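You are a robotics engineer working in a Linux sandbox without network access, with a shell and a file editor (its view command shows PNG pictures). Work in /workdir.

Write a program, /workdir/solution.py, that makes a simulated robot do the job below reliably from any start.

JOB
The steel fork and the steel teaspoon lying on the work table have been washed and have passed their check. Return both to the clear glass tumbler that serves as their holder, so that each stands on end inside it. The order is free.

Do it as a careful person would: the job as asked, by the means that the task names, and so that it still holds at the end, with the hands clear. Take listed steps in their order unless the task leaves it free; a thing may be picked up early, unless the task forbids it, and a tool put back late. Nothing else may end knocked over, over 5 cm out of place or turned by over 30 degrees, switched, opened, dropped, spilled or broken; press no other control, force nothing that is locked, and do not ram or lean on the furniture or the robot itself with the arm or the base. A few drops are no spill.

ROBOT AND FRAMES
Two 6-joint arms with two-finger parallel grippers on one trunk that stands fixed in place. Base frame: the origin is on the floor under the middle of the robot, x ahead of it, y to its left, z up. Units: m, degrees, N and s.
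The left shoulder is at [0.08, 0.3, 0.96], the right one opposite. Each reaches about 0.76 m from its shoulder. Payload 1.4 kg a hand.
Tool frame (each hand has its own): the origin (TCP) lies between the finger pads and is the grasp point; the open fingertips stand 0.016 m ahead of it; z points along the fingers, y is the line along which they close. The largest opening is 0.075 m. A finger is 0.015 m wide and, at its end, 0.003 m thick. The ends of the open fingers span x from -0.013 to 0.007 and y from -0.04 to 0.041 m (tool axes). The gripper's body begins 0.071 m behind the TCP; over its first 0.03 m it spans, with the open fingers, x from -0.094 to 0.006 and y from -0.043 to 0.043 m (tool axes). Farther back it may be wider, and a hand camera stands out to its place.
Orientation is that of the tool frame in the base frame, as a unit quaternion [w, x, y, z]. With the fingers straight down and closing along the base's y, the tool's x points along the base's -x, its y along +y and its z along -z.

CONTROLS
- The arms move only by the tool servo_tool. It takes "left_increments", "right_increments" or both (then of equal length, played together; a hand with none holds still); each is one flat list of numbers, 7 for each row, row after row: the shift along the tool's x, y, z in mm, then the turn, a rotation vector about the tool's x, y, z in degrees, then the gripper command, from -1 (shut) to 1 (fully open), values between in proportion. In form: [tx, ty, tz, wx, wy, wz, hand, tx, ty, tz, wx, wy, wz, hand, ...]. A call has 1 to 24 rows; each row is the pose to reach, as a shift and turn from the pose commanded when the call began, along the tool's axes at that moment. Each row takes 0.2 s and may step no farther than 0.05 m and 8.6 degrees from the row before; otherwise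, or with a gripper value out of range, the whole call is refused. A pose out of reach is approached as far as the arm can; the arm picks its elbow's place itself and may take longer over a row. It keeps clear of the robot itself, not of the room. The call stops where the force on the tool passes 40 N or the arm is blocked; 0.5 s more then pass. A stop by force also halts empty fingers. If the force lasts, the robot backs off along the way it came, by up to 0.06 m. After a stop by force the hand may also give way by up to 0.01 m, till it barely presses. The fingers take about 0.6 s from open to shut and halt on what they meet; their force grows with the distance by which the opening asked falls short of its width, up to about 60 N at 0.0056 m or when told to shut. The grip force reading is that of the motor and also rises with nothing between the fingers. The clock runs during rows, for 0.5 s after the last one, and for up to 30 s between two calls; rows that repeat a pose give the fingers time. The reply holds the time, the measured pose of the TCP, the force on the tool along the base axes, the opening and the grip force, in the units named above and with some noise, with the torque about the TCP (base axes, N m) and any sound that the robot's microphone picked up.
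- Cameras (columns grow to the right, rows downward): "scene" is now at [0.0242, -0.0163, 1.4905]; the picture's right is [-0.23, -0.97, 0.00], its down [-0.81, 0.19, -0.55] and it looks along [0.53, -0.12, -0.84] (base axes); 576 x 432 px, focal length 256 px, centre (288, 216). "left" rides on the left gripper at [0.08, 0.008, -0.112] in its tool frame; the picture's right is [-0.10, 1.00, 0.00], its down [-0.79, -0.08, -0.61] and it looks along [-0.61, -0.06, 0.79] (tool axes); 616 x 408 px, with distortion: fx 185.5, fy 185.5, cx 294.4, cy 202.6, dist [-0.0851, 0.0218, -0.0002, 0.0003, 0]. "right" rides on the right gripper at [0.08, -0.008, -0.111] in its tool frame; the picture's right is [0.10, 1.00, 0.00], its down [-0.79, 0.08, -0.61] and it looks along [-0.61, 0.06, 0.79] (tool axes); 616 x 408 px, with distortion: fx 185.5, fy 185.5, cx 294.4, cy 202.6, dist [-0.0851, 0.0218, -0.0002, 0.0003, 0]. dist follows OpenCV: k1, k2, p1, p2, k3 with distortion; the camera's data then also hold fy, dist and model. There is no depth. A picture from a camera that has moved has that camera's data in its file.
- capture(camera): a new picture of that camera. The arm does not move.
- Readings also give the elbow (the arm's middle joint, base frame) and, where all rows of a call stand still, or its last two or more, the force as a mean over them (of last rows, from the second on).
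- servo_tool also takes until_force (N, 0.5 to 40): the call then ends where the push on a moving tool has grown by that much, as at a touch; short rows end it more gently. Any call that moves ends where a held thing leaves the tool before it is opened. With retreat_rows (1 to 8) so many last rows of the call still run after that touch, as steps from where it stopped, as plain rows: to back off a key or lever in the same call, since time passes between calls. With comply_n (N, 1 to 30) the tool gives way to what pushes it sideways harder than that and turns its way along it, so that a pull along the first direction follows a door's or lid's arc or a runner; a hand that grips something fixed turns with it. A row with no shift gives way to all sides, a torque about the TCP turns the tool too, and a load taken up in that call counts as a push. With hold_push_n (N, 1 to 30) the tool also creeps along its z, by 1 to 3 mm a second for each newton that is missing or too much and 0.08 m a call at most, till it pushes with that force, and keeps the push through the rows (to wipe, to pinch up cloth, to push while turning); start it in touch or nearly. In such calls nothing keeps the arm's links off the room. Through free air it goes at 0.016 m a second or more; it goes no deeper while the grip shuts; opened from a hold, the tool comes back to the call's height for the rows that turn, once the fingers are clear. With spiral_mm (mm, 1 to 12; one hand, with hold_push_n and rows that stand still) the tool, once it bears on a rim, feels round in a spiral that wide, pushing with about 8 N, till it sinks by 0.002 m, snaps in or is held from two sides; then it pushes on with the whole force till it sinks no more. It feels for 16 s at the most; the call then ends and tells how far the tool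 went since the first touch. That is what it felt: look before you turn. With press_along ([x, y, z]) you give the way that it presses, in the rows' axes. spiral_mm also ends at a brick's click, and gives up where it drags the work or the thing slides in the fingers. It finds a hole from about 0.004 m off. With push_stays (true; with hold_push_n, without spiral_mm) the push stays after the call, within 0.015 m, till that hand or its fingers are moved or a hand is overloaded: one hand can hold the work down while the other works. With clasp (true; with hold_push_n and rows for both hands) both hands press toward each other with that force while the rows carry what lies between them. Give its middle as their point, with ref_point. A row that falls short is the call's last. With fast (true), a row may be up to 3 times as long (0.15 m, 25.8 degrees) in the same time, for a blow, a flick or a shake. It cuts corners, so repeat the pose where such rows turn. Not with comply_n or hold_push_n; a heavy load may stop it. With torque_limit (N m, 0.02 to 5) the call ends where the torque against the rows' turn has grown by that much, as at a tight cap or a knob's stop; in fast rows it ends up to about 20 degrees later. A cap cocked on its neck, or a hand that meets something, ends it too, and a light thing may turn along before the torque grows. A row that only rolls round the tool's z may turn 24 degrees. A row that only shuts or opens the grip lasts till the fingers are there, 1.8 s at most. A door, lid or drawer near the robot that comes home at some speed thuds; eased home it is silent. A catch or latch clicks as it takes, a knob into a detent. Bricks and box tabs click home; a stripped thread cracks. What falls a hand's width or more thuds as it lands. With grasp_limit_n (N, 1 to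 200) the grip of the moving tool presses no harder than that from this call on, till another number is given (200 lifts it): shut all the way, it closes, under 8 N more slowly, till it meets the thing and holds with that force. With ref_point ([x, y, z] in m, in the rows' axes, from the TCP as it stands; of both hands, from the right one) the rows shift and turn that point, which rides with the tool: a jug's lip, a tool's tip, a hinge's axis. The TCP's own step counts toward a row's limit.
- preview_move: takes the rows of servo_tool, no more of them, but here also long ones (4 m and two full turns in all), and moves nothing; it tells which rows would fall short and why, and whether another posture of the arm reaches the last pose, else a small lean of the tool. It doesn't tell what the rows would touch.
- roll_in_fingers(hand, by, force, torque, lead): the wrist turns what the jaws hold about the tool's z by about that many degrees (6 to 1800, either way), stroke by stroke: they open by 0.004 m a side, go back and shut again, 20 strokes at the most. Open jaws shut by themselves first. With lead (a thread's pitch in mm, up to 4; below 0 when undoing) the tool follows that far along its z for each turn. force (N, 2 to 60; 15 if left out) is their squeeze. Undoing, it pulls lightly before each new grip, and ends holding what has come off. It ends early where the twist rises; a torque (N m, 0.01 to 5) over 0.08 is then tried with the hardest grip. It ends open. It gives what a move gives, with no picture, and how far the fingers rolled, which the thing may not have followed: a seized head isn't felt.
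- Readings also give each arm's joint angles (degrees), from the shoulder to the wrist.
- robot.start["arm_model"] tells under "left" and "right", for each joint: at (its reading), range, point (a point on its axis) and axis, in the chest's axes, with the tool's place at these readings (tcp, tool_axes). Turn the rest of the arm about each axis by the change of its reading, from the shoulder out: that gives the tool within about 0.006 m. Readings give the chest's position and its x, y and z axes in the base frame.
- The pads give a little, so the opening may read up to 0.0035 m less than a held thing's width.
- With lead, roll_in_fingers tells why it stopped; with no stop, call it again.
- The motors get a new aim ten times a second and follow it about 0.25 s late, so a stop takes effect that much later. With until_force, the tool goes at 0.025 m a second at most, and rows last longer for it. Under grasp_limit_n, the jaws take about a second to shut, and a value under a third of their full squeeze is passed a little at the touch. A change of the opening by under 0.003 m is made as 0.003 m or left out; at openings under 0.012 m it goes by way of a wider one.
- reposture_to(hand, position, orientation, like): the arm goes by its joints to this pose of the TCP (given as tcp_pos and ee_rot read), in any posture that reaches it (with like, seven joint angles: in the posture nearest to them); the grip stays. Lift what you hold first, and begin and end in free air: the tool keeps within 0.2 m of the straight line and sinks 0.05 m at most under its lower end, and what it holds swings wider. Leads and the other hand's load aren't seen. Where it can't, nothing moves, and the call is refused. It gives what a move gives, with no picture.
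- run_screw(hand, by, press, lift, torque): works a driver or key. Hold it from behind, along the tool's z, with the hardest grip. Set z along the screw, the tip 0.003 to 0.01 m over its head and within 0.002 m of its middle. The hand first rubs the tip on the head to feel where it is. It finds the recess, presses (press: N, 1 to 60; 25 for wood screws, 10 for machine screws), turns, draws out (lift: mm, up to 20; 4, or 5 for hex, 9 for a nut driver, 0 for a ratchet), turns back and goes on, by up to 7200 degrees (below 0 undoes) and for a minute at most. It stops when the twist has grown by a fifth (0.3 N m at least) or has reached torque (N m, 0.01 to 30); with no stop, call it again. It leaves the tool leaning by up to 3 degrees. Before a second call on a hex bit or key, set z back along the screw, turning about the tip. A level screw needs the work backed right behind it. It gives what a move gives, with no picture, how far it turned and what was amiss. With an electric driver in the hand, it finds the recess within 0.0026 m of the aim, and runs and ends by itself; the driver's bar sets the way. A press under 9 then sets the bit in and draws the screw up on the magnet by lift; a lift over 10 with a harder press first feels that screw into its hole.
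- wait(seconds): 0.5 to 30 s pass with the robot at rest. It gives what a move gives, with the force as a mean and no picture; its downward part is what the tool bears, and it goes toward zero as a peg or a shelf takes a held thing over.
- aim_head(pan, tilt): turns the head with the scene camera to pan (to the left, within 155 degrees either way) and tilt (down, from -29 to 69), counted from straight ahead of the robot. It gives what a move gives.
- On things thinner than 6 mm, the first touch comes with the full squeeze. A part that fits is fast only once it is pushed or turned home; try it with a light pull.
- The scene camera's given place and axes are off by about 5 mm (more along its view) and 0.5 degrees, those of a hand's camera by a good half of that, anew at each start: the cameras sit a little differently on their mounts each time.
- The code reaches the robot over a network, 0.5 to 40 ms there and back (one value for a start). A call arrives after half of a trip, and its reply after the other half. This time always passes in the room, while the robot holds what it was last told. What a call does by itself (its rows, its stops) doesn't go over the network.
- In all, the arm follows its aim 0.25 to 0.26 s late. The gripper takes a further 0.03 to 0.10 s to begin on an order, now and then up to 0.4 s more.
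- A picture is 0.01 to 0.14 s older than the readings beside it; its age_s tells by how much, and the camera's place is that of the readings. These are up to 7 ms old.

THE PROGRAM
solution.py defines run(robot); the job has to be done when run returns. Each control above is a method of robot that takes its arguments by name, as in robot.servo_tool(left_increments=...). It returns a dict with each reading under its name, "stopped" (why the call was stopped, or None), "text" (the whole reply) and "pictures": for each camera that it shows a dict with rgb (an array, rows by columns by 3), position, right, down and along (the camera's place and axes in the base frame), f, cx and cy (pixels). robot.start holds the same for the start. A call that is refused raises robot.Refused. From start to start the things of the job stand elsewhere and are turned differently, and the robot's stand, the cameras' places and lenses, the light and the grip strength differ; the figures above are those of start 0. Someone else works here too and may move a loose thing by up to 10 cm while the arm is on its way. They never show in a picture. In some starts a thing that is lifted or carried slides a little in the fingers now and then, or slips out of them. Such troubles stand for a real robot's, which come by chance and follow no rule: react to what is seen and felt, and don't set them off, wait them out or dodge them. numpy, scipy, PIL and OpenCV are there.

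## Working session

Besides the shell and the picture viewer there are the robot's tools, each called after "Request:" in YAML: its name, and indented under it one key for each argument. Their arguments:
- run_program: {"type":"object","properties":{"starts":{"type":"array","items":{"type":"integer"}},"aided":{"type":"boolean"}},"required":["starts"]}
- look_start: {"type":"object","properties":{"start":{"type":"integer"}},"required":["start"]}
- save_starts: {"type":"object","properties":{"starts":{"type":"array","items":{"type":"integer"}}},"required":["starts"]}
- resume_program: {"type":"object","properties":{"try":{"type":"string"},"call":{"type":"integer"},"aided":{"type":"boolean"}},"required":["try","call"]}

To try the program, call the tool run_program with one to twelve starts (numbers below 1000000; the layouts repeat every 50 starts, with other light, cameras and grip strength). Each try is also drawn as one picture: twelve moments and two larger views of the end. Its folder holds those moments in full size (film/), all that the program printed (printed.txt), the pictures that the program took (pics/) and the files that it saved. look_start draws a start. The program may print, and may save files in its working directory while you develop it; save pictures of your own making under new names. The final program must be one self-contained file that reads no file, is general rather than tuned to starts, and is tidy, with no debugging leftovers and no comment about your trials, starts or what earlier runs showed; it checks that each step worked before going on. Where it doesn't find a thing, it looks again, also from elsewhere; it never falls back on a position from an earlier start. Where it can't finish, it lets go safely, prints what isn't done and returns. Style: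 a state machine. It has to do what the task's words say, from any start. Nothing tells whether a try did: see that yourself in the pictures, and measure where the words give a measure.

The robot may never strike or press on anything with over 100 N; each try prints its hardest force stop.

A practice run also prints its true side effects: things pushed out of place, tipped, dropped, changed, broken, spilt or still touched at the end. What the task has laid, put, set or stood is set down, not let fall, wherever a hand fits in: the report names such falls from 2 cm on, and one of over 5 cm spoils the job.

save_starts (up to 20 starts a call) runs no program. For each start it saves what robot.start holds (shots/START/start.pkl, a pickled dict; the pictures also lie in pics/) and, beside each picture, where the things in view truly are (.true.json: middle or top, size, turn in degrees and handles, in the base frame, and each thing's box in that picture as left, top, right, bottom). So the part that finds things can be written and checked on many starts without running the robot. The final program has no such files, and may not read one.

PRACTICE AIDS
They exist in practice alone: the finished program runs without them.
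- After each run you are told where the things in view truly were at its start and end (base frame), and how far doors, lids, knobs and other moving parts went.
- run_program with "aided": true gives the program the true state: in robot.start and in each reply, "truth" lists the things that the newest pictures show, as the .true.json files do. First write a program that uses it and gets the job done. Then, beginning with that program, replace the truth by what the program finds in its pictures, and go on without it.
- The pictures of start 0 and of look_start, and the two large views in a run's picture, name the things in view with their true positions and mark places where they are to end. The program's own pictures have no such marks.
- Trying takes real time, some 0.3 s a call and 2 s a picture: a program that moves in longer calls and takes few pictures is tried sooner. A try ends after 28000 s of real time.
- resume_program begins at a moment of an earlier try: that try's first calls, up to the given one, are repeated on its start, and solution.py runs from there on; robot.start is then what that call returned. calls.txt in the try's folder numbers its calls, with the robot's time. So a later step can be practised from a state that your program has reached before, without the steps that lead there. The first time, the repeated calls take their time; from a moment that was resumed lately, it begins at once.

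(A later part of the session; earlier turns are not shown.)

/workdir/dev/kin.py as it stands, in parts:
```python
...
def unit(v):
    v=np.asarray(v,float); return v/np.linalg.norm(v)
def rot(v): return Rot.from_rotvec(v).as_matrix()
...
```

Request:
run_program:
  starts: [0]
  aided: true

```text
start 0: the program ran to its end; ended at 34 s after 33 calls; force stops 0; side effects: none; picture: runs/005_start0/film.png
truly, at the start (base frame, m): fork middle [0.432, -0.012, 0.911], turned -110.0 degrees; tumbler top [0.61, -0.175, 0.912], turned 93.0 degrees; teaspoon middle [0.413, -0.211, 0.907], turned -147.0 degrees; tumbler middle [0.61, -0.175, 0.946], turned 93.0 degrees; cutlery drawer middle [0.556, 0.027, 0.768], slid to 0.0 (shut 0.0, open 0.34); utensil drawer middle [0.556, -0.55, 0.768], slid to 0.0 (shut 0.0, open 0.34)
truly, at the end (base frame, m): fork middle [0.432, -0.012, 0.911], turned -110.0 degrees; tumbler top [0.61, -0.175, 0.912], turned 93.0 degrees; teaspoon middle [0.413, -0.211, 0.907], turned -147.0 degrees; tumbler middle [0.61, -0.175, 0.946], turned 93.0 degrees; wire clamp bow middle [0.792, -0.417, 1.021], slid to 0.0015 (shut 0.0, open 0.009); wire clamp loop middle [0.792, -0.418, 1.005], turned to -0.3 degrees (shut 0.0, open 235.0); wire clamp lever middle [0.791, -0.413, 0.982], turned to -0.0 degrees (shut 0.0, open 155.0); cutlery drawer middle [0.556, 0.027, 0.768], slid to 0.0 (shut 0.0, open 0.34); wooden jar lid middle [0.8, -0.45, 1.021], turned to -0.0 degrees (shut 0.0, open 125.0); clip-top mustard jar middle [0.8, -0.449, 0.957], turned -76.0 degrees; heap of mustard middle [0.745, -0.506, 0.927]; little mustard dish middle [0.745, -0.507, 0.918], turned -91.0 degrees; burlap cloth middle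 [0.814, -0.471, 0.901], its own corners [[0.617, -0.364, 0.901], [0.767, -0.691, 0.901], [1.012, -0.578, 0.901], [0.865, -0.25, 0.901]], 100% lying open
truly, parts that move: cutlery drawer slides from 0 (shut) to 340 (open) mm: 0 at the start, 0 to 0 on the way, 0 at the end; utensil drawer slides from 0 (shut) to 340 (open) mm: 0 at the start, 0 to 0 on the way, 0 at the end; wire clamp lever turns from 0 (shut) to 155 (open) degrees: -0 at the start, -0 to -0 on the way, -0 at the end; wire clamp bow slides from 0 (shut) to 9 (open) mm: 1.5 at the start, 1.5 to 1.5 on the way, 1.5 at the end; wire clamp loop turns from 0 (shut) to 235 (open) degrees: -0.3 at the start, -0.3 to -0.3 on the way, -0.3 at the end; wooden jar lid turns from 0 (shut) to 125 (open) degrees: -0 at the start, -0 to -0 on the way, -0 at the end
 angles: [-36.0, -6.1, 0.0, 88.0, 75.9, 75.3, -33.0]
right_elbow: [0.0532, -0.295, 1.2218]
chest position: [0.0001, 0.0001, 0.9599]
chest axes: [[1.0, -0.0001, 0.0], [0.0001, 1.0, 0.0], [0.0, 0.0, 1.0]]
head pan, tilt: [-13.1, 56.8]
7.9 dict_keys([])
taken dict_keys(['stopped', 'text', 'taken', 'truth', 'pictures'])
goto left t 9.9 p [0.3743 0.1289 1.0585] err [-57.7 140.9  28.5] [  7.6 -11.4 -30.5] q [ 27.  18.  65.  88. 100.  65.] F [-4.4, 2.1, -5.0] w 0.0751 0.0 None []
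goto left t 10.9 p [0.3848 0.1067 1.0441] err [-47.2 118.7  54.1] [  6.2  -9.9 -25.6] q [28. 22. 62. 88. 98. 72.] F [0.0, 0.9, -0.7] w 0.0751 0.0 None []
goto left t 12.7 p [0.4239 0.0045 0.9593] err [-8.1 16.5  9.3] [ 0.5 -1.3 -2.6] q [ 34.  46.  46.  88.  91. 102.] F [-3.3, 3.1, -1.2] w 0.0751 0.0 None []
goto left t 13.5 p [0.4256 0.0023 0.9612] err [ -6.4  14.3 -38.8] [-0.3 -0.5 -0. ] q [ 34.  46.  44.  88.  91. 102.] F [-5.0, 3.9, -3.5] w 0.0751 0.1 None []
goto left t 16.4 p [0.3489 0.1981 1.0784] err [-1.1 -1.9 -1.6] [-0.2  0.2  0.3] q [22. -3. 85. 73. 99. 20.] F [-2.1, 0.9, -4.2] w 0.0751 0.1 None []
goto right t 18.5 p [ 0.3858 -0.2605  1.0442] err [-27.2 -49.5  14.2] [ 2.5 -6.3 -6.8] q [  9.  18.  68.  87.  89. -17.] F [-2.2, -0.5, -0.7] w 0.0751 0.2 None []
goto right t 19.7 p [ 0.4106 -0.2117  0.9892] err [-2.4 -0.7 -0.8] [-0.   0.5 -0.1] q [ 16.  31.  63.  87.  90. -17.] F [-4.8, -2.5, -0.5] w 0.0751 0.0 None []
goto right t 20.7 p [ 0.4171 -0.2108  0.9519] err [4.1 0.2 1.9] [ 0.2 -0.2 -0.2] q [ 16.  31.  71.  78.  90. -17.] F [1.4, 0.7, 2.0] w 0.0751 0.1 None []
goto right t 22.3 p [ 0.4006 -0.1568  0.9908] err [ 0.6 -6.8 -9.2] [-0.2 -0.1  3.1] q [21. 33. 59. 88. 90. 18.] F [3.8, 1.0, 0.7] w 0.0751 0.0 None []
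goto left t 25.7 p [0.3585 0.0025 1.0328] err [-1.5  2.5  2.8] [-0.1 -0.2  0.4] q [ 34.  -5. 118.   8.  56. -24.] F [-2.1, 0.5, 0.3] w 0.0751 0.1 None []
goto left t 28.9 p [0.4019 0.1979 1.076 ] err [ 1.9 -2.1 -4. ] [-0.2 -0.  -1.3] q [18.  8. 75. 71. 97. 15.] F [-6.4, 2.3, -5.4] w 0.0751 0.1 None []
goto right t 31.2 p [ 0.4598 -0.1733  1.1457] err [-0.2  1.7 -4.3] [-0.1  0.9 -0.1] q [ 24.  -2.  85.  41. 110.  13.] F [1.5, -1.1, 0.7] w 0.0751 0.0 None []
goto right t 32.6 p [ 0.5563 -0.1737  1.1579] err [-3.7  1.3  7.9] [ 0.1 -1.1 -0.1] q [ 19.  18.  61.  42. 106.  10.] F [-5.8, -0.6, -4.4] w 0.0751 0.1 None []
goto right t 33.9 p [ 0.5647 -0.1749  1.0718] err [ 4.7  0.1 -8.2] [-0.1  0.8  0.7] q [ 19.   9. 103.  -3. 108.   6.] F [6.7, 1.5, 2.6] w 0.0751 0.0 None []
```

```bash
cd /workdir; ls runs/005_start0 runs/005_start0/pics runs/005_start0/film; head -c 600 runs/005_start0/calls.txt; cat > dev/mont.py <<'E'
import sys,cv2,numpy as np,glob
def mont(ims,out,cols=3,scale=1.0,labels=None):
    ims=[cv2.resize(i,None,fx=scale,fy=scale,interpolation=cv2.INTER_CUBIC if scale>1 else cv2.INTER_AREA) if scale!=1 else i.copy() for i in ims]
    H=max(i.shape[0] for i in ims);W=max(i.shape[1] for i in ims)
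    rows=(len(ims)+cols-1)//cols; M=np.zeros((rows*H,min(cols,len(ims))*W,3),np.uint8)
    for k,i in enumerate(ims):
        if i.ndim==2: i=cv2.cvtColor(i,cv2.COLOR_GRAY2BGR)
        if labels: cv2.putText(i,str(labels[k]),(4,14),0,0.5,(0,255,0),1)
        M[k//cols*H:k//cols*H+i.shape[0],k%cols*W:k%cols*W+i.shape[1]]=i
    cv2.imwrite(out,M)
if __name__=='__main__':
    fs=sys.argv[3:]; mont([cv2.imread(f) for f in fs],'/workdir/dev/v.png',int(sys.argv[1]),float(sys.argv[2]),[f.split('/')[-1] for f in fs])
E
python3 dev/mont.py 3 1 $(ls runs/005_start0/pics/*.png | tail -12)
```

```text
runs/005_start0:
calls.txt
film
film.png
log.pkl
pics
printed.txt
solution.py

runs/005_start0/film:
00_0s.png
01_5s.png
02_8s.png
03_8s.png
04_14s.png
05_19s.png
06_26s.png
07_26s.png
08_31s.png
09_31s.png
10_34s.png
11_34s.png

runs/005_start0/pics:
000_left.json
000_left.png
000_right.json
000_right.png
000_scene.json
000_scene.png
008_scene.json
008_scene.png
010_left.json
010_left.png
012_left.json
012_left.png
014_left.json
014_left.png
019_right.json
019_right.png
022_right.json
022_right.png
024_right.json
024_right.png
028_left.json
028_left.png
029_scene.json
029_scene.png
033_right.json
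033_right.png
035_right.json
035_right.png
037_right.json
037_right.png
038_scene.json
038_scene.png
1 1.4 s servo_tool
2 2.7 s servo_tool
3 4.1 s servo_tool
4 5.4 s servo_tool
5 6.8 s reposture_to
6 7.9 s aim_head
7 8.0 s capture
8 9.9 s servo_tool
9 10.0 s capture
10 10.9 s servo_tool
11 11.0 s capture
12 12.7 s servo_tool
13 12.8 s capture
14 13.5 s servo_tool
15 16.4 s servo_tool
16 18.5 s servo_tool
17 18.6 s capture
18 19.7 s servo_tool
19 19.8 s capture
20 20.7 s servo_tool
21 20.8 s capture
22 22.3 s servo_tool
23 25.7 s servo_tool
24 25.7 s capture
25 25.8 s capture
26 28.9 s servo_tool
27 31.2 s servo_tool
28 31.3 s capture
29 32.6 s servo_tool
30 32.7 s capture
31 33.9 s servo_tool
```

View /workdir/dev/v.png

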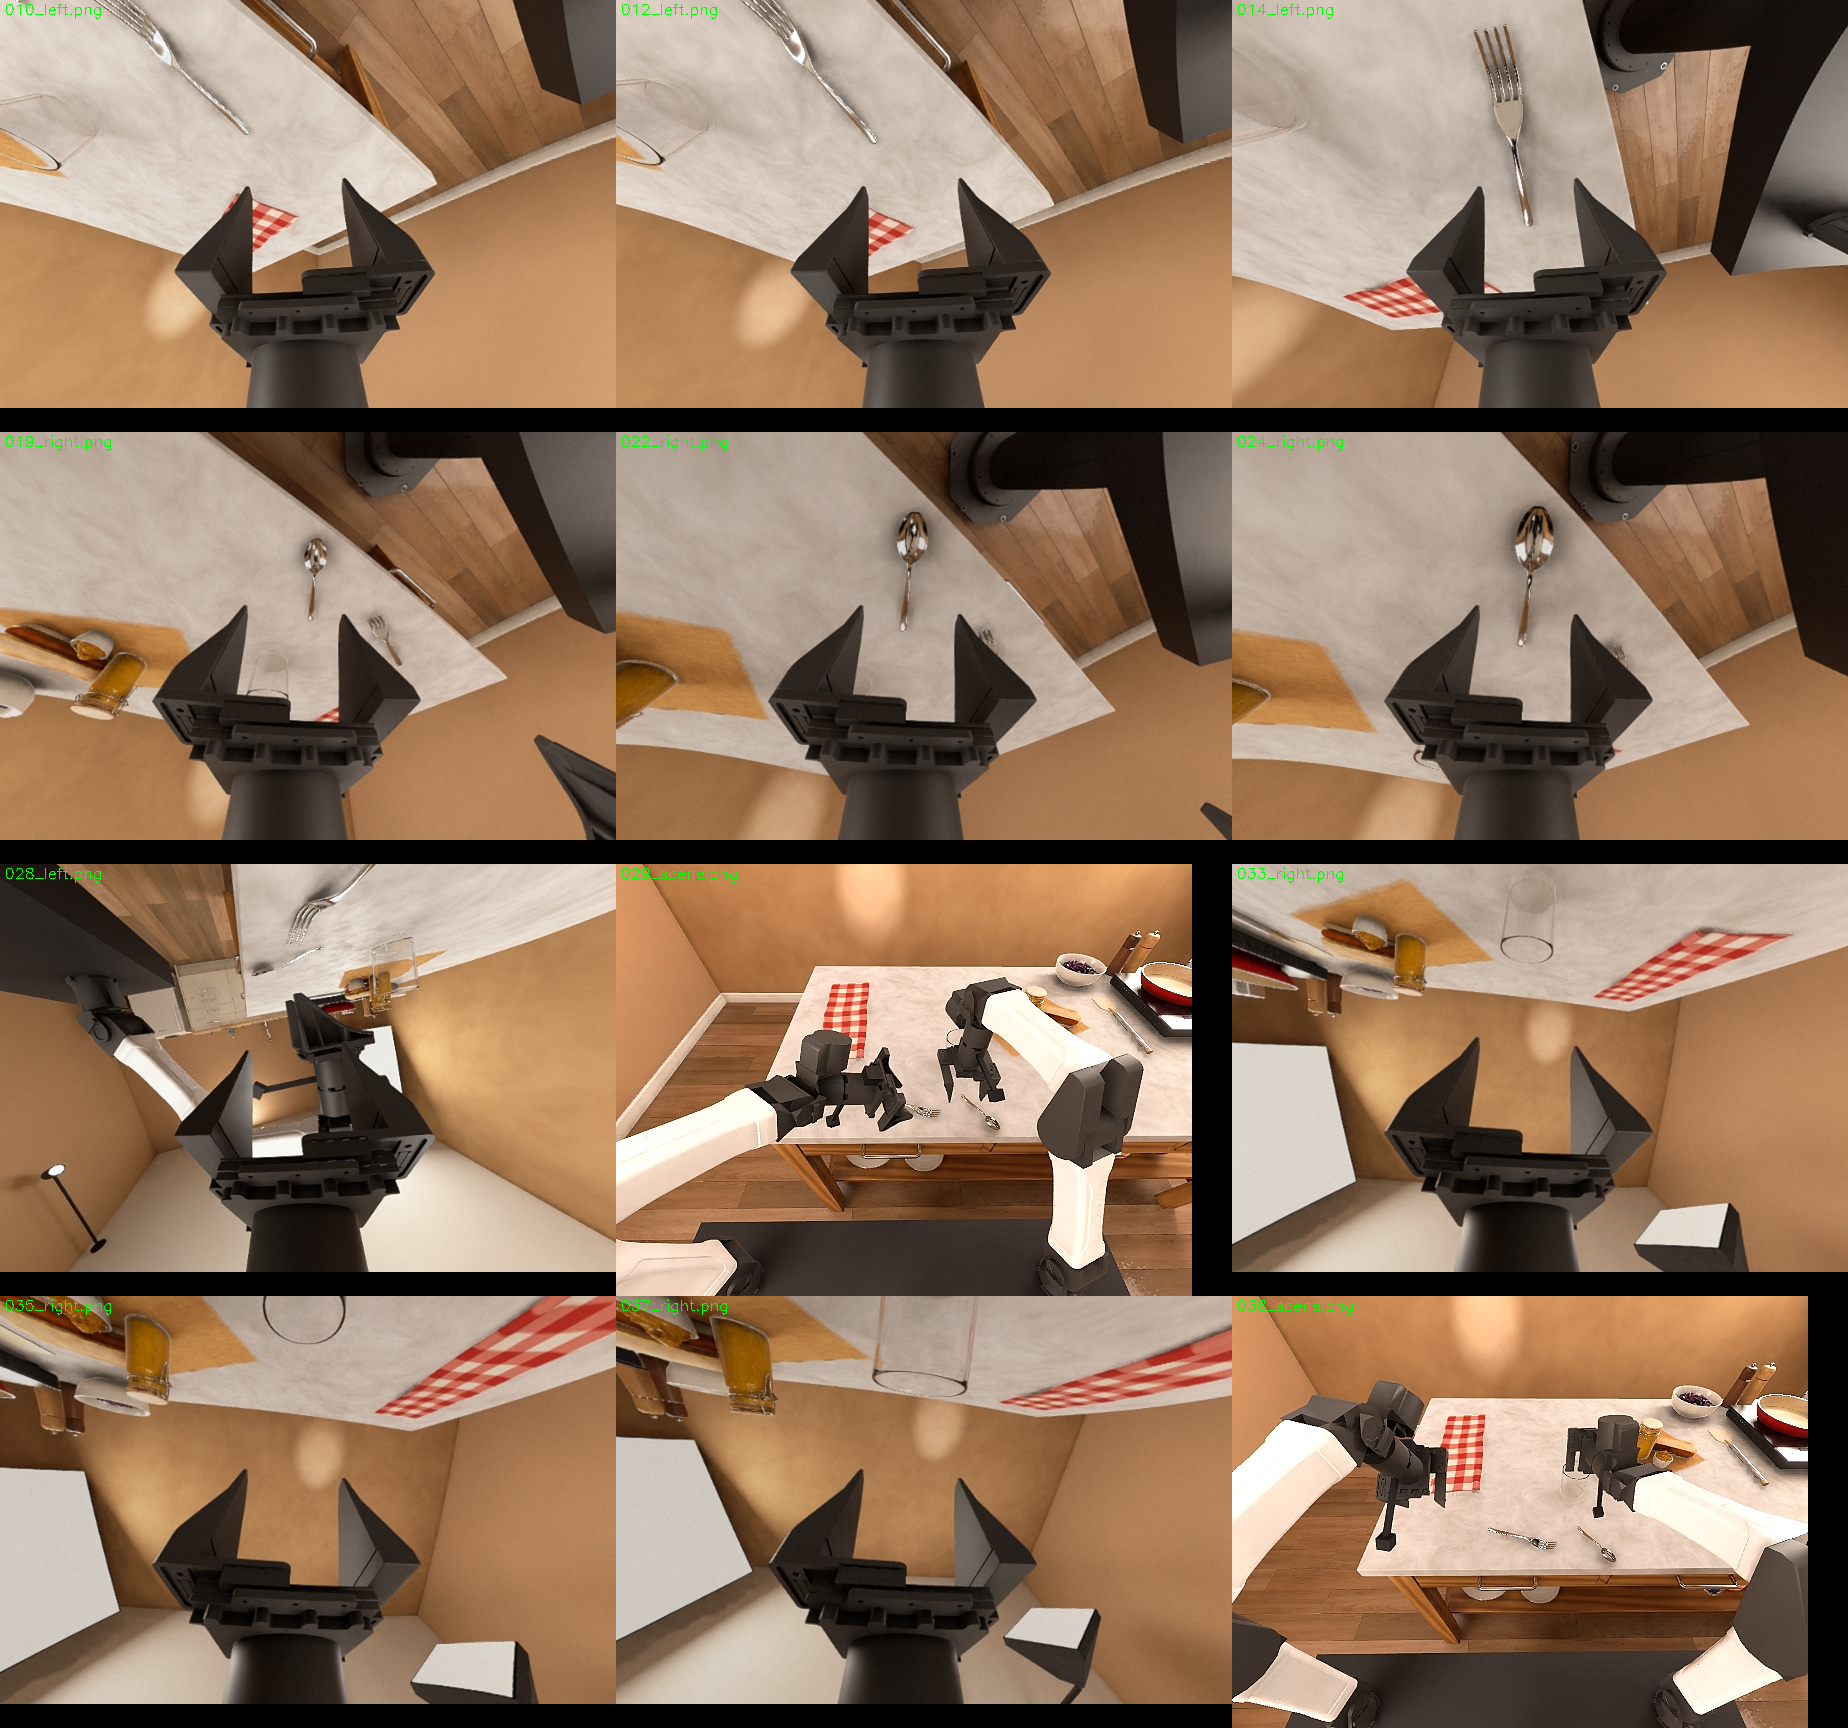

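```bash
cd /workdir; cat > dev/cam.py <<'E'
class Cam:
    def __init__(s,p):
        s.rgb=p.get('rgb'); s.pos=np.array(p['position'],float)
        s.R=Rot.from_matrix(np.c_[p['right'],p['down'],p['along']]).as_matrix()
        s.K=np.array([[p['f'],0,p['cx']],[0,p.get('fy',p['f']),p['cy']],[0,0,1.]]); s.dist=np.array(p.get('dist',[0.]*5),float)
    def proj(s,P):
        c=(np.asarray(P,float)-s.pos)@s.R; x=c[...,0]/c[...,2]; y=c[...,1]/c[...,2]; r=x*x+y*y
        k1,k2,p1,p2,k3=s.dist; m=1+r*(k1+r*(k2+r*k3))
        return np.stack([s.K[0,0]*(x*m+2*p1*x*y+p2*(r+2*x*x))+s.K[0,2],s.K[1,1]*(y*m+p1*(r+2*y*y)+2*p2*x*y)+s.K[1,2]],-1)
    def ray(s,uv):
        n=cv2.undistortPointsIter(np.array(uv,float).reshape(-1,1,2),s.K,s.dist,None,None,(3,50,1e-8)).reshape(-1,2)
        d=np.c_[n,np.ones(len(n))]@s.R.T; return d/np.linalg.norm(d,axis=1,keepdims=True)
    def hit(s,uv,z):
        d=s.ray(uv); return s.pos+d*((z-s.pos[2])/d[:,2])[:,None]
E
cat > dev/lib.py <<'E'
import pickle,cv2,json,glob,os,sys,math
sys.path.insert(0,'/workdir/dev')
from kin import *
from mont import mont
exec(open('/workdir/dev/cam.py').read())
np.set_printoptions(precision=4,suppress=True,linewidth=160)
def frame(z,x):
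    z=unit(z); x=np.array(x,float); x=unit(x-z*(x@z)); return np.c_[x,np.cross(z,x),z]
E
cat > dev/t2.py <<'E'
from lib import *
L=pickle.load(open('/workdir/runs/005_start0/log.pkl','rb'))
ims=[]
for i,(tag,r) in enumerate(L):
    if tag.startswith('cap_'):
        c=tag[4:]; cam=Cam(r['pictures'][c]); im=cam.rgb[...,::-1].copy(); im=cv2.resize(im,None,fx=2,fy=2,interpolation=cv2.INTER_CUBIC)
        if i in(13,): print(r['truth'])
        for cen,yaw,l,zs in (([0.432,-0.012],-110,0.195,(0.922,0.902)),([0.413,-0.211],-147,0.14,(0.912,0.902))):
            d=np.array([math.cos(math.radians(yaw)),math.sin(math.radians(yaw))])
            for sg,z in zip((1,-1),zs):
                u=cam.proj([*(cen+sg*d*l/2),z]); cv2.circle(im,tuple(np.clip(u*2,-9999,9999).astype(int).tolist()),4,(0,255,0),1)
        a=np.linspace(0,6.28,24)
        for u in cam.proj(np.c_[0.61+0.039*np.cos(a),-0.175+0.039*np.sin(a),0.992+0*a]): cv2.circle(im,tuple(np.clip(u*2,-9999,9999).astype(int).tolist()),1,(0,255,0),1)
        if i in (13,21,28,32): ims.append(im[:500,150:1050])
mont(ims,'/workdir/dev/v.png',2)
E
python3 dev/t2.py
```

```text
[{'name': 'fork', 'centre': [0.432, -0.012, 0.911], 'size': [0.195, 0.025, 0.022], 'yaw': -110.0, 'tilt': 0, 'foot_top_z': [0.9, 0.922], 'handles': [[0.441, 0.014, 0.907]]}, {'name': 'tumbler', 'top': [0.61, -0.175, 0.912], 'size': [0.049, 0.049], 'yaw': 93.0}, {'name': 'teaspoon', 'centre': [0.413, -0.211, 0.907], 'size': [0.14, 0.029, 0.014], 'yaw': -147.0, 'tilt': 0, 'foot_top_z': [0.9, 0.914], 'handles': [[0.429, -0.2, 0.907]]}, {'name': 'cutlery drawer', 'centre': [0.556, 0.027, 0.768], 'handles': [[0.336, 0.027, 0.793]], 'moves': 'slides', 'axis': [-1.0, 0.0, 0.0], 'now': 0.0, 'shut_open': [0.0, 0.34]}, {'name': 'tumbler', 'centre': [0.61, -0.175, 0.946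], 'size': [0.08, 0.078, 0.092], 'yaw': 93.0, 'tilt': 0, 'foot_top_z': [0.9, 0.992]}, {'name': 'utensil drawer', 'centre': [0.556, -0.55, 0.768], 'handles': [[0.336, -0.55, 0.793]], 'moves': 'slides', 'axis': [-1.0, 0.0, 0.0], 'now': 0.0, 'shut_open': [0.0, 0.34]}]
```

View /workdir/dev/v.png

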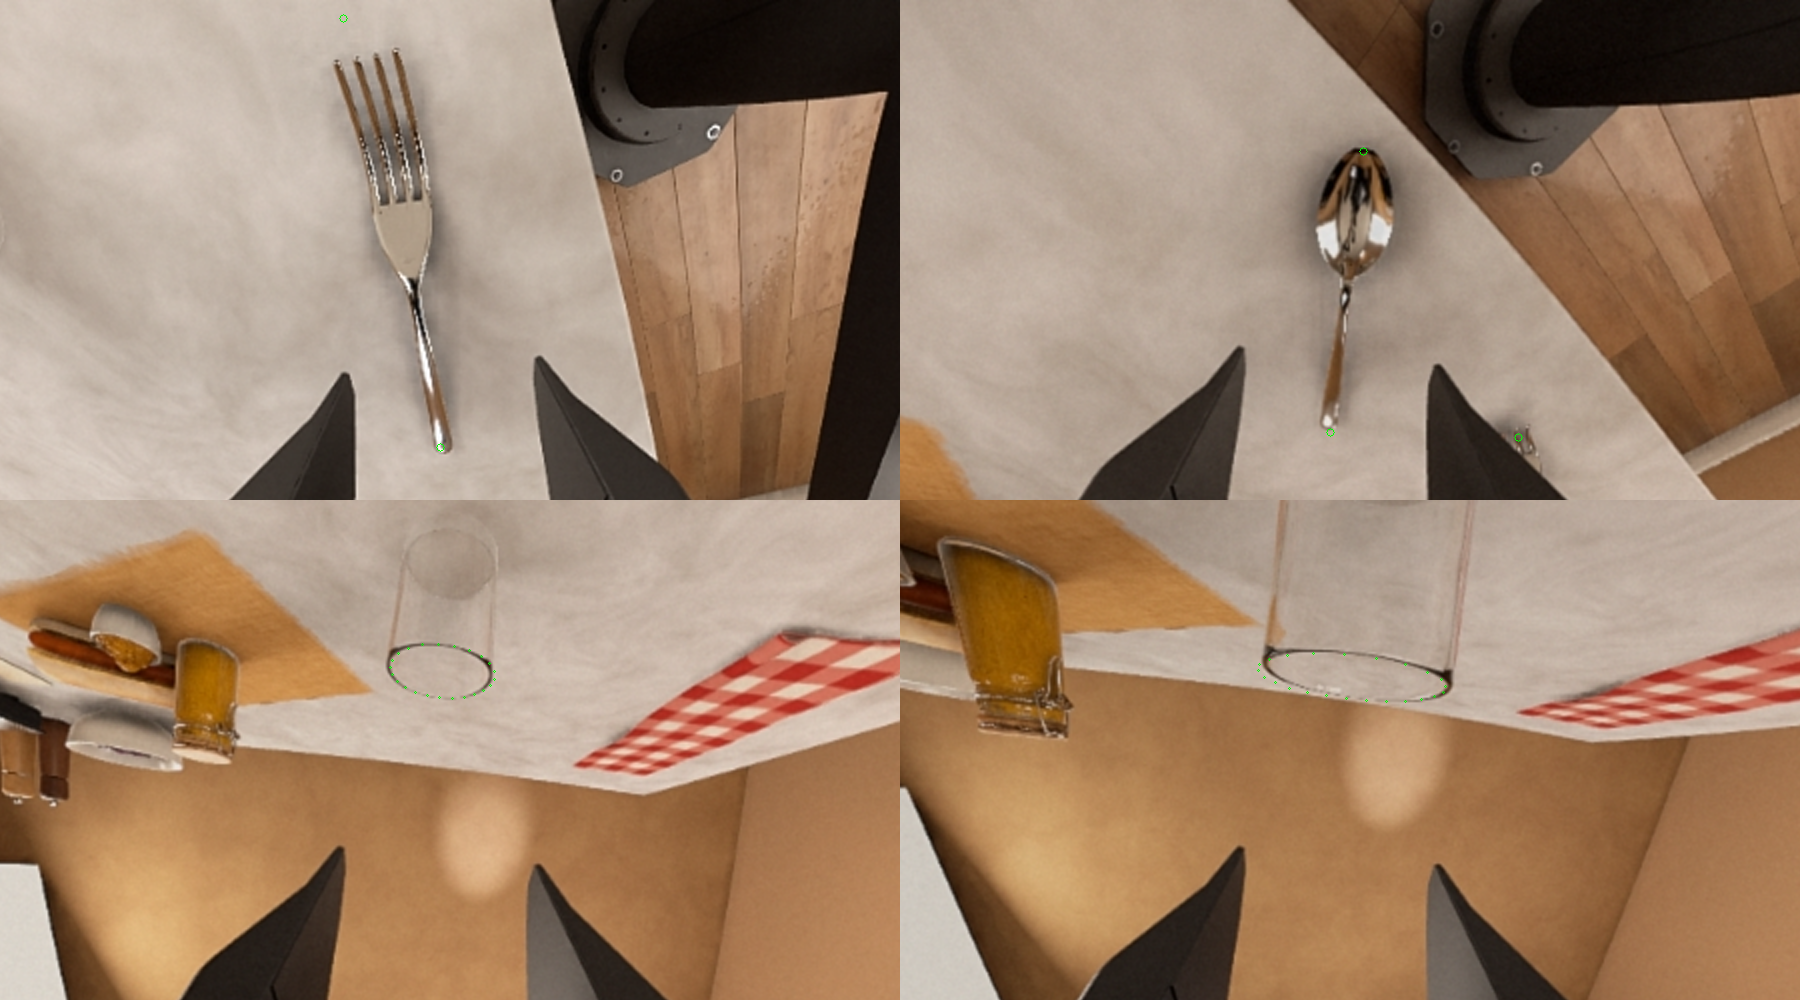

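```bash
cd /workdir; cat > dev/t3.py <<'E'
from lib import *
def ik(P,R,sy):
    W=P-R@np.array([0.044,0,0.166]); v=W-[0.06,0.3*sy,0.96]
    yaw=np.arctan2(v[...,1],v[...,0]); r=np.hypot(v[...,0],v[...,1])
    er=np.stack([np.cos(yaw),np.sin(yaw),0*yaw],-1); et=np.stack([-np.sin(yaw),np.cos(yaw),0*yaw],-1)
    z=R[...,2]; sw=np.arcsin((z*et).sum(-1)); pit=np.arctan2(-z[...,2],(z*er).sum(-1))
    r4=r-0.02-0.074*np.cos(pit); h4=v[...,2]+0.074*np.sin(pit); D=np.hypot(r4,h4); L1=.264;L2=.2523
    el=np.arccos(np.clip((D*D-L1*L1-L2*L2)/(2*L1*L2),-1,1)); j3=el+np.arctan2(.06,.245)
    j2=np.pi/2-np.arctan2(h4,r4)-np.arctan2(L2*np.sin(el),L1+L2*np.cos(el)); j4=pit-(j2-np.pi/2+j3)
    x0=-np.sin(pit)[...,None]*er-np.cos(pit)[...,None]*[0,0,1]; y0=np.cross(z,x0)
    roll=np.arctan2((R[...,0]*y0).sum(-1),(R[...,0]*x0).sum(-1))
    q=np.degrees(np.stack([yaw,j2,j3,j4,sw,roll],-1))
    ok=(L1+L2-D>0.006)&(np.abs(q[...,3])<85)&(np.abs(q[...,4])<80)&(np.abs(q[...,5])<113)
    return q,ok,L1+L2-D
if __name__=='__main__':
  for s in range(50):
    T={}
    for c in ['scene','left','right']:
        for t in json.load(open(f'/workdir/shots/{s}/pics/000_{c}.true.json'))['things']:
            T[t['name']]=t.get('centre',t.get('top')),t.get('yaw')
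    out=f'{s:2d} '
    t=np.array(T['tumbler'][0]); out+=' rt L %.2f R %.2f'%(np.hypot(t[0]-.06,t[1]-.3),np.hypot(t[0]-.06,t[1]+.3))
    for n,g in (('fork',0.05),('teaspoon',0.04)):
        c,yaw=T[n]; d=np.array([np.cos(np.radians(yaw)),np.sin(np.radians(yaw)),0]); R0=frame([0,0,-1],d)
        out+=f' | {n[:4]}'
        for sy in (1,-1):
            best=None
            for be in (0,10,-10,20,-20,30,-30,40,-40):
                al=np.arange(-45,35,5); R=np.array([R0@rot([np.radians(be),0,0])@rot([0,np.radians(a),0]) for a in al])
                P=np.array([*c[:2],0.905])-g*d-R[...,2]*0.012
                ok=ik(P,R,sy)[1]&ik(P+[0,0,0.03],R,sy)[1]
                if ok.any(): best=f'b{be:3d} a{al[ok].min():3d}..{al[ok].max():3d}'; break
            out+=' '+'LR'[sy<0]+':'+(best or '-'*14)
    print(out)
E
python3 dev/t3.py
```

```text
 0  rt L 0.73 R 0.56 | fork L:b  0 a  5.. 30 R:b  0 a-45..-20 | teas L:b 40 a-45.. 20 R:b  0 a-45..  0
 1  rt L 0.75 R 0.73 | fork L:b  0 a 20.. 30 R:-------------- | teas L:-------------- R:b  0 a-20.. 30
 2  rt L 0.60 R 0.54 | fork L:b  0 a-20.. 30 R:-------------- | teas L:b  0 a-45..-25 R:b  0 a-25.. 30
 3  rt L 0.75 R 0.64 | fork L:b-20 a 25.. 30 R:b  0 a-45..-40 | teas L:b-10 a-45..-45 R:b-20 a-40.. 30
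 4  rt L 0.58 R 0.68 | fork L:-------------- R:b 30 a-45..-30 | teas L:-------------- R:b  0 a-45..-15
 5  rt L 0.64 R 0.58 | fork L:-------------- R:b 10 a-45..  5 | teas L:b 30 a-45..-40 R:b  0 a-45..-10
 6  rt L 0.77 R 0.71 | fork L:b  0 a-45.. 30 R:b  0 a-45..-30 | teas L:b-20 a-45..-45 R:b  0 a-25.. 30
 7  rt L 0.75 R 0.75 | fork L:b  0 a-45..-20 R:-------------- | teas L:-------------- R:b 10 a-15.. 30
 8  rt L 0.78 R 0.77 | fork L:b-10 a-45.. 30 R:-------------- | teas L:-------------- R:b  0 a 25.. 30
 9  rt L 0.68 R 0.75 | fork L:b  0 a-45..-25 R:-------------- | teas L:b 40 a-45..-45 R:b  0 a-45..-40
10  rt L 0.66 R 0.76 | fork L:b  0 a  0.. 30 R:-------------- | teas L:b-30 a-45..-45 R:b  0 a  0.. 30
11  rt L 0.61 R 0.58 | fork L:-------------- R:b 30 a 30.. 30 | teas L:b  0 a-45..-25 R:b  0 a-45.. -5
12  rt L 0.70 R 0.73 | fork L:b  0 a-45..-20 R:b-20 a-45..-45 | teas L:b  0 a-45..-40 R:b-10 a-45..-35
13  rt L 0.58 R 0.71 | fork L:b  0 a-45.. 25 R:b  0 a-45..-30 | teas L:b 30 a 30.. 30 R:b 10 a-45..-40
14  rt L 0.53 R 0.63 | fork L:b  0 a-15.. 30 R:-------------- | teas L:b 20 a-45.. -5 R:b  0 a-45..-20
15  rt L 0.80 R 0.73 | fork L:-------------- R:b  0 a-45..-40 | teas L:b-40 a  0..  0 R:--------------
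16  rt L 0.82 R 0.68 | fork L:b  0 a-45..-25 R:b-20 a-45..-20 | teas L:b-40 a-45..-45 R:b  0 a-45.. 15
17  rt L 0.77 R 0.74 | fork L:b  0 a-15.. 30 R:-------------- | teas L:b-20 a-45..-20 R:--------------
18  rt L 0.81 R 0.74 | fork L:-------------- R:-------------- | teas L:-------------- R:--------------
19  rt L 0.56 R 0.60 | fork L:b  0 a-45.. 15 R:-------------- | teas L:b 40 a-40..  5 R:b  0 a-45.. -5
20  rt L 0.69 R 0.65 | fork L:b 20 a-35.. 30 R:-------------- | teas L:-------------- R:--------------
21  rt L 0.63 R 0.56 | fork L:b  0 a-45..  0 R:b-20 a-35.. 25 | teas L:-------------- R:b  0 a-45.. -5
22  rt L 0.71 R 0.69 | fork L:b  0 a -5.. 30 R:-------------- | teas L:-------------- R:b  0 a 15.. 30
23  rt L 0.65 R 0.59 | fork L:b  0 a-40.. 30 R:b 30 a-45..-45 | teas L:b  0 a-45..-40 R:b  0 a-45..  5
24  rt L 0.74 R 0.73 | fork L:b  0 a-45.. -5 R:-------------- | teas L:b-40 a 20.. 30 R:--------------
25  rt L 0.71 R 0.75 | fork L:b  0 a-45..  0 R:b-40 a-35.. 15 | teas L:-------------- R:b  0 a-45.. 25
26  rt L 0.55 R 0.69 | fork L:b  0 a-30.. 30 R:-------------- | teas L:-------------- R:b  0 a-45.. 10
27  rt L 0.77 R 0.71 | fork L:b  0 a-45.. -5 R:b-30 a-45..-45 | teas L:b-20 a-45..-45 R:b  0 a-45..-10
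28  rt L 0.92 R 0.76 | fork L:-------------- R:b  0 a-45..-20 | teas L:-------------- R:b  0 a-45.. -5
29  rt L 0.76 R 0.67 | fork L:b  0 a-45..-40 R:b  0 a-45..-45 | teas L:b 20 a-45..-30 R:b  0 a-45..-10
30  rt L 0.78 R 0.75 | fork L:b-20 a 30.. 30 R:b 30 a-45..-35 | teas L:b-20 a-45..-45 R:b-10 a-45..  5
31  rt L 0.77 R 0.72 | fork L:b  0 a  5.. 30 R:b 30 a-45..-40 | teas L:b 40 a-45..-10 R:b  0 a-45..-45
32  rt L 0.68 R 0.73 | fork L:b  0 a-10.. 30 R:-------------- | teas L:b  0 a-45..-45 R:b  0 a-45..-25
33  rt L 0.76 R 0.74 | fork L:b 10 a-45.. -5 R:-------------- | teas L:b 40 a-45..-35 R:b  0 a-45.. -5
34  rt L 0.64 R 0.77 | fork L:b  0 a-45..-10 R:-------------- | teas L:-------------- R:b  0 a-45..-20
35  rt L 0.73 R 0.75 | fork L:-------------- R:b 20 a 30.. 30 | teas L:-------------- R:b  0 a-30.. 30
36  rt L 0.79 R 0.78 | fork L:b  0 a  5.. 30 R:-------------- | teas L:-------------- R:--------------
37  rt L 0.68 R 0.75 | fork L:b  0 a-45..-15 R:b  0 a-45..-45 | teas L:b 40 a-35.. 30 R:b  0 a-45..-20
38  rt L 0.64 R 0.67 | fork L:b  0 a-45..  0 R:b  0 a-45..-35 | teas L:-------------- R:b  0 a-45..-10
39  rt L 0.59 R 0.68 | fork L:-------------- R:b 20 a 20.. 30 | teas L:b 30 a-45..-45 R:b  0 a-45..-10
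40  rt L 0.60 R 0.76 | fork L:-------------- R:b 40 a 15.. 30 | teas L:b 20 a 30.. 30 R:b 40 a-45..-30
41  rt L 0.75 R 0.77 | fork L:b  0 a-45..-10 R:b-20 a  0.. 30 | teas L:b-30 a-45.. 20 R:--------------
42  rt L 0.76 R 0.75 | fork L:b  0 a-45..-20 R:b-10 a-10.. 30 | teas L:-------------- R:--------------
43  rt L 0.72 R 0.67 | fork L:b  0 a 15.. 30 R:-------------- | teas L:-------------- R:b  0 a-10.. 30
44  rt L 0.75 R 0.74 | fork L:b  0 a-45..-10 R:b-20 a  5.. 30 | teas L:b-40 a-15.. 30 R:--------------
45  rt L 0.72 R 0.70 | fork L:b-10 a-45.. 30 R:-------------- | teas L:b  0 a-45..-40 R:b  0 a-45..  0
46  rt L 0.72 R 0.69 | fork L:b  0 a-45.. -5 R:b-30 a-40..-35 | teas L:b 40 a-45..-25 R:b  0 a-45..-25
47  rt L 0.70 R 0.75 | fork L:b  0 a-45..-25 R:b  0 a-45..-40 | teas L:b 30 a-45..-45 R:b  0 a-45..-45
48  rt L 0.76 R 0.76 | fork L:b  0 a-45..-25 R:b-20 a-45.. -5 | teas L:-------------- R:--------------
49  rt L 0.56 R 0.67 | fork L:-------------- R:-------------- | teas L:-------------- R:b  0 a  5.. 30
```

```bash
cd /workdir; cat > dev/core0.py <<'E'
import math, pickle
import cv2
import numpy as np
from scipy.spatial.transform import Rotation
np.set_printoptions(precision=4,suppress=True,linewidth=160)
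UP=np.array([0,0,1.0]); TABLE=0.9
def unit(v):
    v=np.asarray(v,float); return v/np.linalg.norm(v,axis=-1,keepdims=True)
def rot(v): return Rotation.from_rotvec(v).as_matrix()
def rotvec(R): return Rotation.from_matrix(R).as_rotvec()
def frame(z,x):
    z=unit(z); x=np.array(x,float); x=unit(x-z*(x@z)); return np.c_[x,np.cross(z,x),z]
L1,L2,L3,BEND=0.264,0.2523,0.074,math.atan2(0.06,0.245); TOOL=np.array([0.044,0,0.166])
def forward(base,q):
    yaw,j2,j3,j4,sw,roll=(q[...,i,None] for i in range(6))
    er=np.cos(yaw)*[1,0,0]+np.sin(yaw)*[0,1,0]; et=np.cross(UP,er)
    link=lambda a: np.sin(a)*er+np.cos(a)*UP
    el=base+0.02*er+L1*link(j2); wr=el+L2*link(j2+j3-BEND); a=j2+j3+j4
    z=np.cos(sw)*link(a)+np.sin(sw)*et; x0=link(a+np.pi/2); x=np.cos(roll)*x0+np.sin(roll)*np.cross(z,x0)
    R=np.stack([x,np.cross(z,x),z],-1)
    return wr+L3*link(a)+R@TOOL,R
def inverse(base,P,R):
    v=P-R@TOOL-base; yaw=np.arctan2(v[...,1],v[...,0]); r=np.hypot(v[...,0],v[...,1])
    er=np.stack([np.cos(yaw),np.sin(yaw),0*yaw],-1); et=np.cross(UP,er)
    z=R[...,2]; sw=np.arcsin(np.clip((z*et).sum(-1),-1,1)); pit=np.arctan2(-z[...,2],(z*er).sum(-1))
    r4=r-0.02-L3*np.cos(pit); h4=v[...,2]+L3*np.sin(pit); D=np.hypot(r4,h4)
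    el=np.arccos(np.clip((D*D-L1*L1-L2*L2)/(2*L1*L2),-1,1)); j3=el+BEND
    j2=np.pi/2-np.arctan2(h4,r4)-np.arctan2(L2*np.sin(el),L1+L2*np.cos(el)); j4=pit+np.pi/2-j2-j3
    x0=-np.sin(pit)[...,None]*er-np.cos(pit)[...,None]*UP
    roll=np.arctan2((R[...,0]*np.cross(z,x0)).sum(-1),(R[...,0]*x0).sum(-1))
    return np.stack([yaw,j2,j3,j4,sw,roll],-1),L1+L2-D
LOG=[]
class Hand:
    def __init__(s,b,h):
        s.b=b;s.h=h;s.base=np.array([0.06,0.3 if h=='left' else -0.3,0.96]); s.g=1.0; s.cmd=s.pose()
    def pose(s):
        w,x,y,z=s.b.st[s.h+'_ee_rot']; return np.array(s.b.st[s.h+'_tcp_pos']),Rotation.from_quat([x,y,z,w]).as_matrix()
    def play(s,poses,tag='',**kw):
        for k in range(0,len(poses),24):
            p0,R0=s.cmd; rows=[]
            for p,R in poses[k:k+24]: rows+=[*(1000*R0.T@(p-p0)),*np.degrees(rotvec(R0.T@R)),s.g]
            r=s.b.take('move_'+s.h,s.b.r.servo_tool(**{s.h+'_increments':[float(x) for x in rows]},**kw))
            s.cmd=(np.array(p),R); p1,R1=s.pose(); h=s.h
            print(tag,h[0],'t',r['time'],'p',p1,'err',(1000*(p1-p)).round(1),np.degrees(rotvec(R1@R.T)).round(1),'F',r[h+'_wrist_force'],'w',r[h+'_width'],r[h+'_finger_force'],r['stopped'],[(k,v) for k,v in r.items() if 'reach' in k or 'sound' in k or 'hear' in k])
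            if r['stopped']: s.cmd=s.pose(); break
        return r
    def line(s,p,R=None,step=0.02,ang=6,hold=0,**kw):
        p0,R0=s.cmd; R=R0 if R is None else R; p=np.array(p,float); w=rotvec(R0.T@R)
        n=max(1,math.ceil(max(np.linalg.norm(p-p0)/step,np.degrees(np.linalg.norm(w))/ang)))
        return s.play([(p0+(p-p0)*t,R0@rot(w*t)) for t in list(np.arange(1,n+1)/n)+[1]*hold],**kw)
    def joint(s,p=None,R=None,q=None,lift=0,**kw):
        q0,_=inverse(s.base,*s.cmd)
        if q is None:
            q,sl=inverse(s.base,np.array(p,float),R); print('   q',np.degrees(q).round(0),'slack',round(sl,3))
        t=np.linspace(0,1,200)[:,None]; Q=q0+(q-q0)*t; Q[:,1]-=np.radians(lift)*np.sin(np.pi*t[:,0])
        P,Rs=forward(s.base,Q)
        d=np.maximum(np.linalg.norm(np.diff(P,axis=0),axis=1)/0.035,np.degrees(np.linalg.norm(rotvec(Rs[1:]@Rs[:-1].transpose(0,2,1)),axis=1))/7)
        c=np.r_[0,np.cumsum(d)]; n=max(1,math.ceil(c[-1])); ii=np.searchsorted(c,np.arange(1,n+1)/n*c[-1]-1e-9).clip(0,199)
        return s.play([(P[i],Rs[i]) for i in ii],**kw)
    def grip(s,w,n=3,**kw):
        s.g=float(np.clip(w/0.075*2-1,-1,1)); return s.play([s.cmd]*n,tag='grip',**kw)
class B:
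    def __init__(s,robot):
        s.r=robot; s.st=robot.start; s.truth={}; s.take('start',robot.start)
        s.L=Hand(s,'left'); s.R=Hand(s,'right')
    def take(s,tag,r):
        s.st={**s.st,**r}; LOG.append((tag,r))
        for t in r.get('truth',[]):
            if 'centre' in t: s.truth[t['name']]=t
            elif t['name']=='tumbler': s.tum=np.array(t['top'])
        return r
    def cap(s,c): return s.take('cap_'+c,s.r.capture(camera=c))
    def save(s): pickle.dump(LOG,open('log.pkl','wb'))
    def show(s,n): t=s.truth[n]; print('   TRUE',n,t['centre'],t['yaw'],t['tilt'],t['foot_top_z'],t['handles'],t['size'])
E
cat > dev/e2.py <<'E'
def run(robot):
    b=B(robot)
    for H,sg in ((b.L,1),(b.R,-1)):
        H.line(H.cmd[0]+[-0.01,0,0.1]); H.joint(q=np.radians([50*sg,-25,110,50,0,0]))
    b.take('head',robot.aim_head(pan=0,tilt=48)); b.cap('scene')
    for name,H,O,sg,off,al in (('teaspoon',b.R,b.L,1,0.045,-5),('fork',b.L,b.R,-1,0.05,10)):
        f=b.truth[name]; a=np.radians(f['yaw']); d=np.array([np.cos(a),np.sin(a),0]); c=np.array(f['centre'])
        R=frame([0,0,-1],d)@rot([0,np.radians(al),0]); g=np.r_[c[:2],TABLE]-off*d-0.016*R[:,2]
        H.g=0.1
        H.joint(g+0.04*UP,R,lift=10); b.cap(H.h)
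        H.line(g+0.012*UP)
        for dz in range(8,-13,-4): H.line(g+dz*0.001*UP,hold=2,tag=f'dz{dz}')
        b.cap(H.h)
        H.grip(0,4); b.cap(H.h); b.show(name)
        H.line(g+0.04*UP,step=0.01); b.cap(H.h); b.show(name)
        P=np.array([0.5,-0.06*sg,1.15]); RR=frame([1,0,-0.2],[0,0,-1])
        H.joint(P,RR); b.cap(H.h); b.cap('scene'); b.show(name)
        Ro=frame([0.3,-sg,-0.1],[0,0,-1]); tgt=P+0.04*RR[:,0]
        O.joint(tgt-0.16*Ro[:,2]-Ro@[0.08,0,-0.112]-0.03*UP,Ro); b.cap(O.h); b.show(name)
        O.joint(q=np.radians([50*sg,-25,110,50,0,0]))
        H.joint(g+0.04*UP,R); H.line(g); H.grip(0.04); H.line(g+0.04*UP);b.cap(H.h); b.show(name)
        H.joint(q=np.radians([-50*sg,-25,110,50,0,0]),lift=10)
    b.save()
E
cat dev/core0.py dev/e2.py > solution.py
```

```text
(no output)
```

Request:
run_program:
  starts: [0]
  aided: true

```text
start 0: the program ran to its end; ended at 88 s after 58 calls; force stops 0; side effects: none; picture: runs/006_start0/film.png
truly, at the start (base frame, m): fork middle [0.432, -0.012, 0.911], turned -110.0 degrees; tumbler top [0.61, -0.175, 0.912], turned 93.0 degrees; teaspoon middle [0.413, -0.211, 0.907], turned -147.0 degrees; tumbler middle [0.61, -0.175, 0.946], turned 93.0 degrees; cutlery drawer middle [0.556, 0.027, 0.768], slid to 0.0 (shut 0.0, open 0.34); utensil drawer middle [0.556, -0.55, 0.768], slid to 0.0 (shut 0.0, open 0.34)
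truly, at the end (base frame, m): fork middle [0.437, -0.01, 0.911], turned -111.0 degrees; tumbler top [0.61, -0.175, 0.912], turned 93.0 degrees; teaspoon middle [0.414, -0.211, 0.907], turned -146.0 degrees; utensil drawer middle [0.556, -0.55, 0.768], slid to 0.0 (shut 0.0, open 0.34)
truly, parts that move: cutlery drawer slides from 0 (shut) to 340 (open) mm: 0 at the start, 0 to 0 on the way, 0 at the end; utensil drawer slides from 0 (shut) to 340 (open) mm: 0 at the start, 0 to 0 on the way, 0 at the end; wire clamp lever turns from 0 (shut) to 155 (open) degrees: -0 at the start, -0 to -0 on the way, -0 at the end; wooden jar lid turns from 0 (shut) to 125 (open) degrees: -0 at the start, -0 to -0 on the way, -0 at the end; wire clamp loop turns from 0 (shut) to 235 (open) degrees: -0.3 at the start, -0.3 to -0.3 on the way, -0.3 at the end; wire clamp bow slides from 0 (shut) to 9 (open) mm: 1.5 at the start, 1.5 to 1.5 on the way, 1.5 at the end
 -1.9, 1.3] w 0.0411 0.2 None []
dz4 l t 54.8 p [0.4509 0.041  0.9176] err [ 0.8  3.4 -2.2] [ 0.4  0.1 -0.1] F [4.1, -1.8, 2.1] w 0.0411 0.1 None []
dz0 l t 55.9 p [0.4522 0.0408 0.9171] err [2.1 3.2 1.3] [ 0.3 -0.3 -0.1] F [3.9, -1.0, 1.5] w 0.0411 0.1 None []
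dz-4 l t 57.1 p [0.4518 0.0405 0.917 ] err [1.7 2.9 5.2] [ 0.3 -0.4 -0.1] F [6.7, -1.6, 4.9] w 0.0411 0.2 None []
dz-8 l t 58.2 p [0.4518 0.0406 0.9169] err [1.7 3.  9.1] [ 0.1 -0.6 -0.2] F [7.4, -2.3, 6.4] w 0.0411 0.0 None []
dz-12 l t 59.4 p [0.4517 0.0407 0.9168] err [ 1.6  3.1 13. ] [-0.3 -0.7  0. ] F [7.1, -1.8, 8.1] w 0.0411 0.7 None []
grip l t 61.0 p [0.4487 0.0403 0.916 ] err [-1.4  2.7 12.2] [-0.4 -0.3  0. ] F [0.0, 1.0, 3.0] w 0.0092 60.5 None []
   TRUE fork [0.43, -0.013, 0.911] -109.0 3 [0.899, 0.923] [[0.439, 0.012, 0.907]] [0.195, 0.025, 0.022]
 l t 62.9 p [0.4503 0.039  0.9446] err [  0.2   1.4 -11.2] [-0.4 -0.3  0. ] F [-0.5, 1.0, -0.3] w 0.0 34.0 stopped in row 5 (left hand): the held thing left the tool; the commanded pose is now the measured one []
   TRUE fork [0.437, -0.01, 0.911] -111.0 0 [0.9, 0.922] [[0.447, 0.016, 0.907]] [0.195, 0.025, 0.022]
   q [-40.   7.  92.   6.  39.  -9.] slack 0.116
 l t 66.9 p [0.5031 0.058  1.1469] err [ 3.1 -2.  -3.1] [-0.1  0.5  0.2] F [3.3, -2.2, 2.4] w 0.0 33.9 None []
   TRUE fork [0.437, -0.01, 0.911] -111.0 0 [0.9, 0.922] [[0.447, 0.016, 0.907]] [0.195, 0.025, 0.022]
   q [24. 14. 85. -1. 49. -6.] slack 0.097
 r t 71.5 p [0.479  0.0187 1.1678] err [-1.6 -2.8  2.8] [ 0.   0.8 -0.4] F [-6.1, -3.1, -3.2] w 0.0398 0.0 None []
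   TRUE fork [0.437, -0.01, 0.911] -111.0 0 [0.9, 0.922] [[0.447, 0.016, 0.907]] [0.195, 0.025, 0.022]
 r t 76.1 p [ 0.2486 -0.5192  1.0817] err [ 4.8 -0.2  2.1] [0.1 0.2 0.6] F [3.3, -0.5, 2.9] w 0.0398 0.2 None []
   q [-25.  45.  49.  84. -10. -95.] slack 0.025
 l t 80.1 p [0.4485 0.036  0.9585] err [-1.6 -1.6  2.7] [ 0.2 -0.7 -0.5] F [0.2, -0.2, 1.1] w 0.0 33.8 None []
 l t 81.2 p [0.4507 0.0348 0.922 ] err [ 0.6 -2.8  6.2] [-0.  -0.8 -0.4] F [2.2, -1.6, 2.6] w 0.0 34.2 None []
grip l t 82.6 p [0.4505 0.0344 0.9222] err [ 0.4 -3.2  6.4] [-0.1 -0.7 -0.3] F [0.6, -0.3, 0.7] w 0.0401 0.1 None []
 l t 83.7 p [0.4502 0.0363 0.9577] err [ 0.1 -1.3  1.9] [ 0.2 -0.2 -0.2] F [-7.4, 3.6, -3.9] w 0.0401 0.1 None []
   TRUE fork [0.437, -0.01, 0.911] -111.0 0 [0.9, 0.922] [[0.447, 0.016, 0.907]] [0.195, 0.025, 0.022]
 l t 87.9 p [0.2424 0.5182 1.0826] err [-1.4 -0.8  3. ] [-0.1 -0.  -0.2] F [1.9, 3.3, 4.6] w 0.0401 0.1 None []
```

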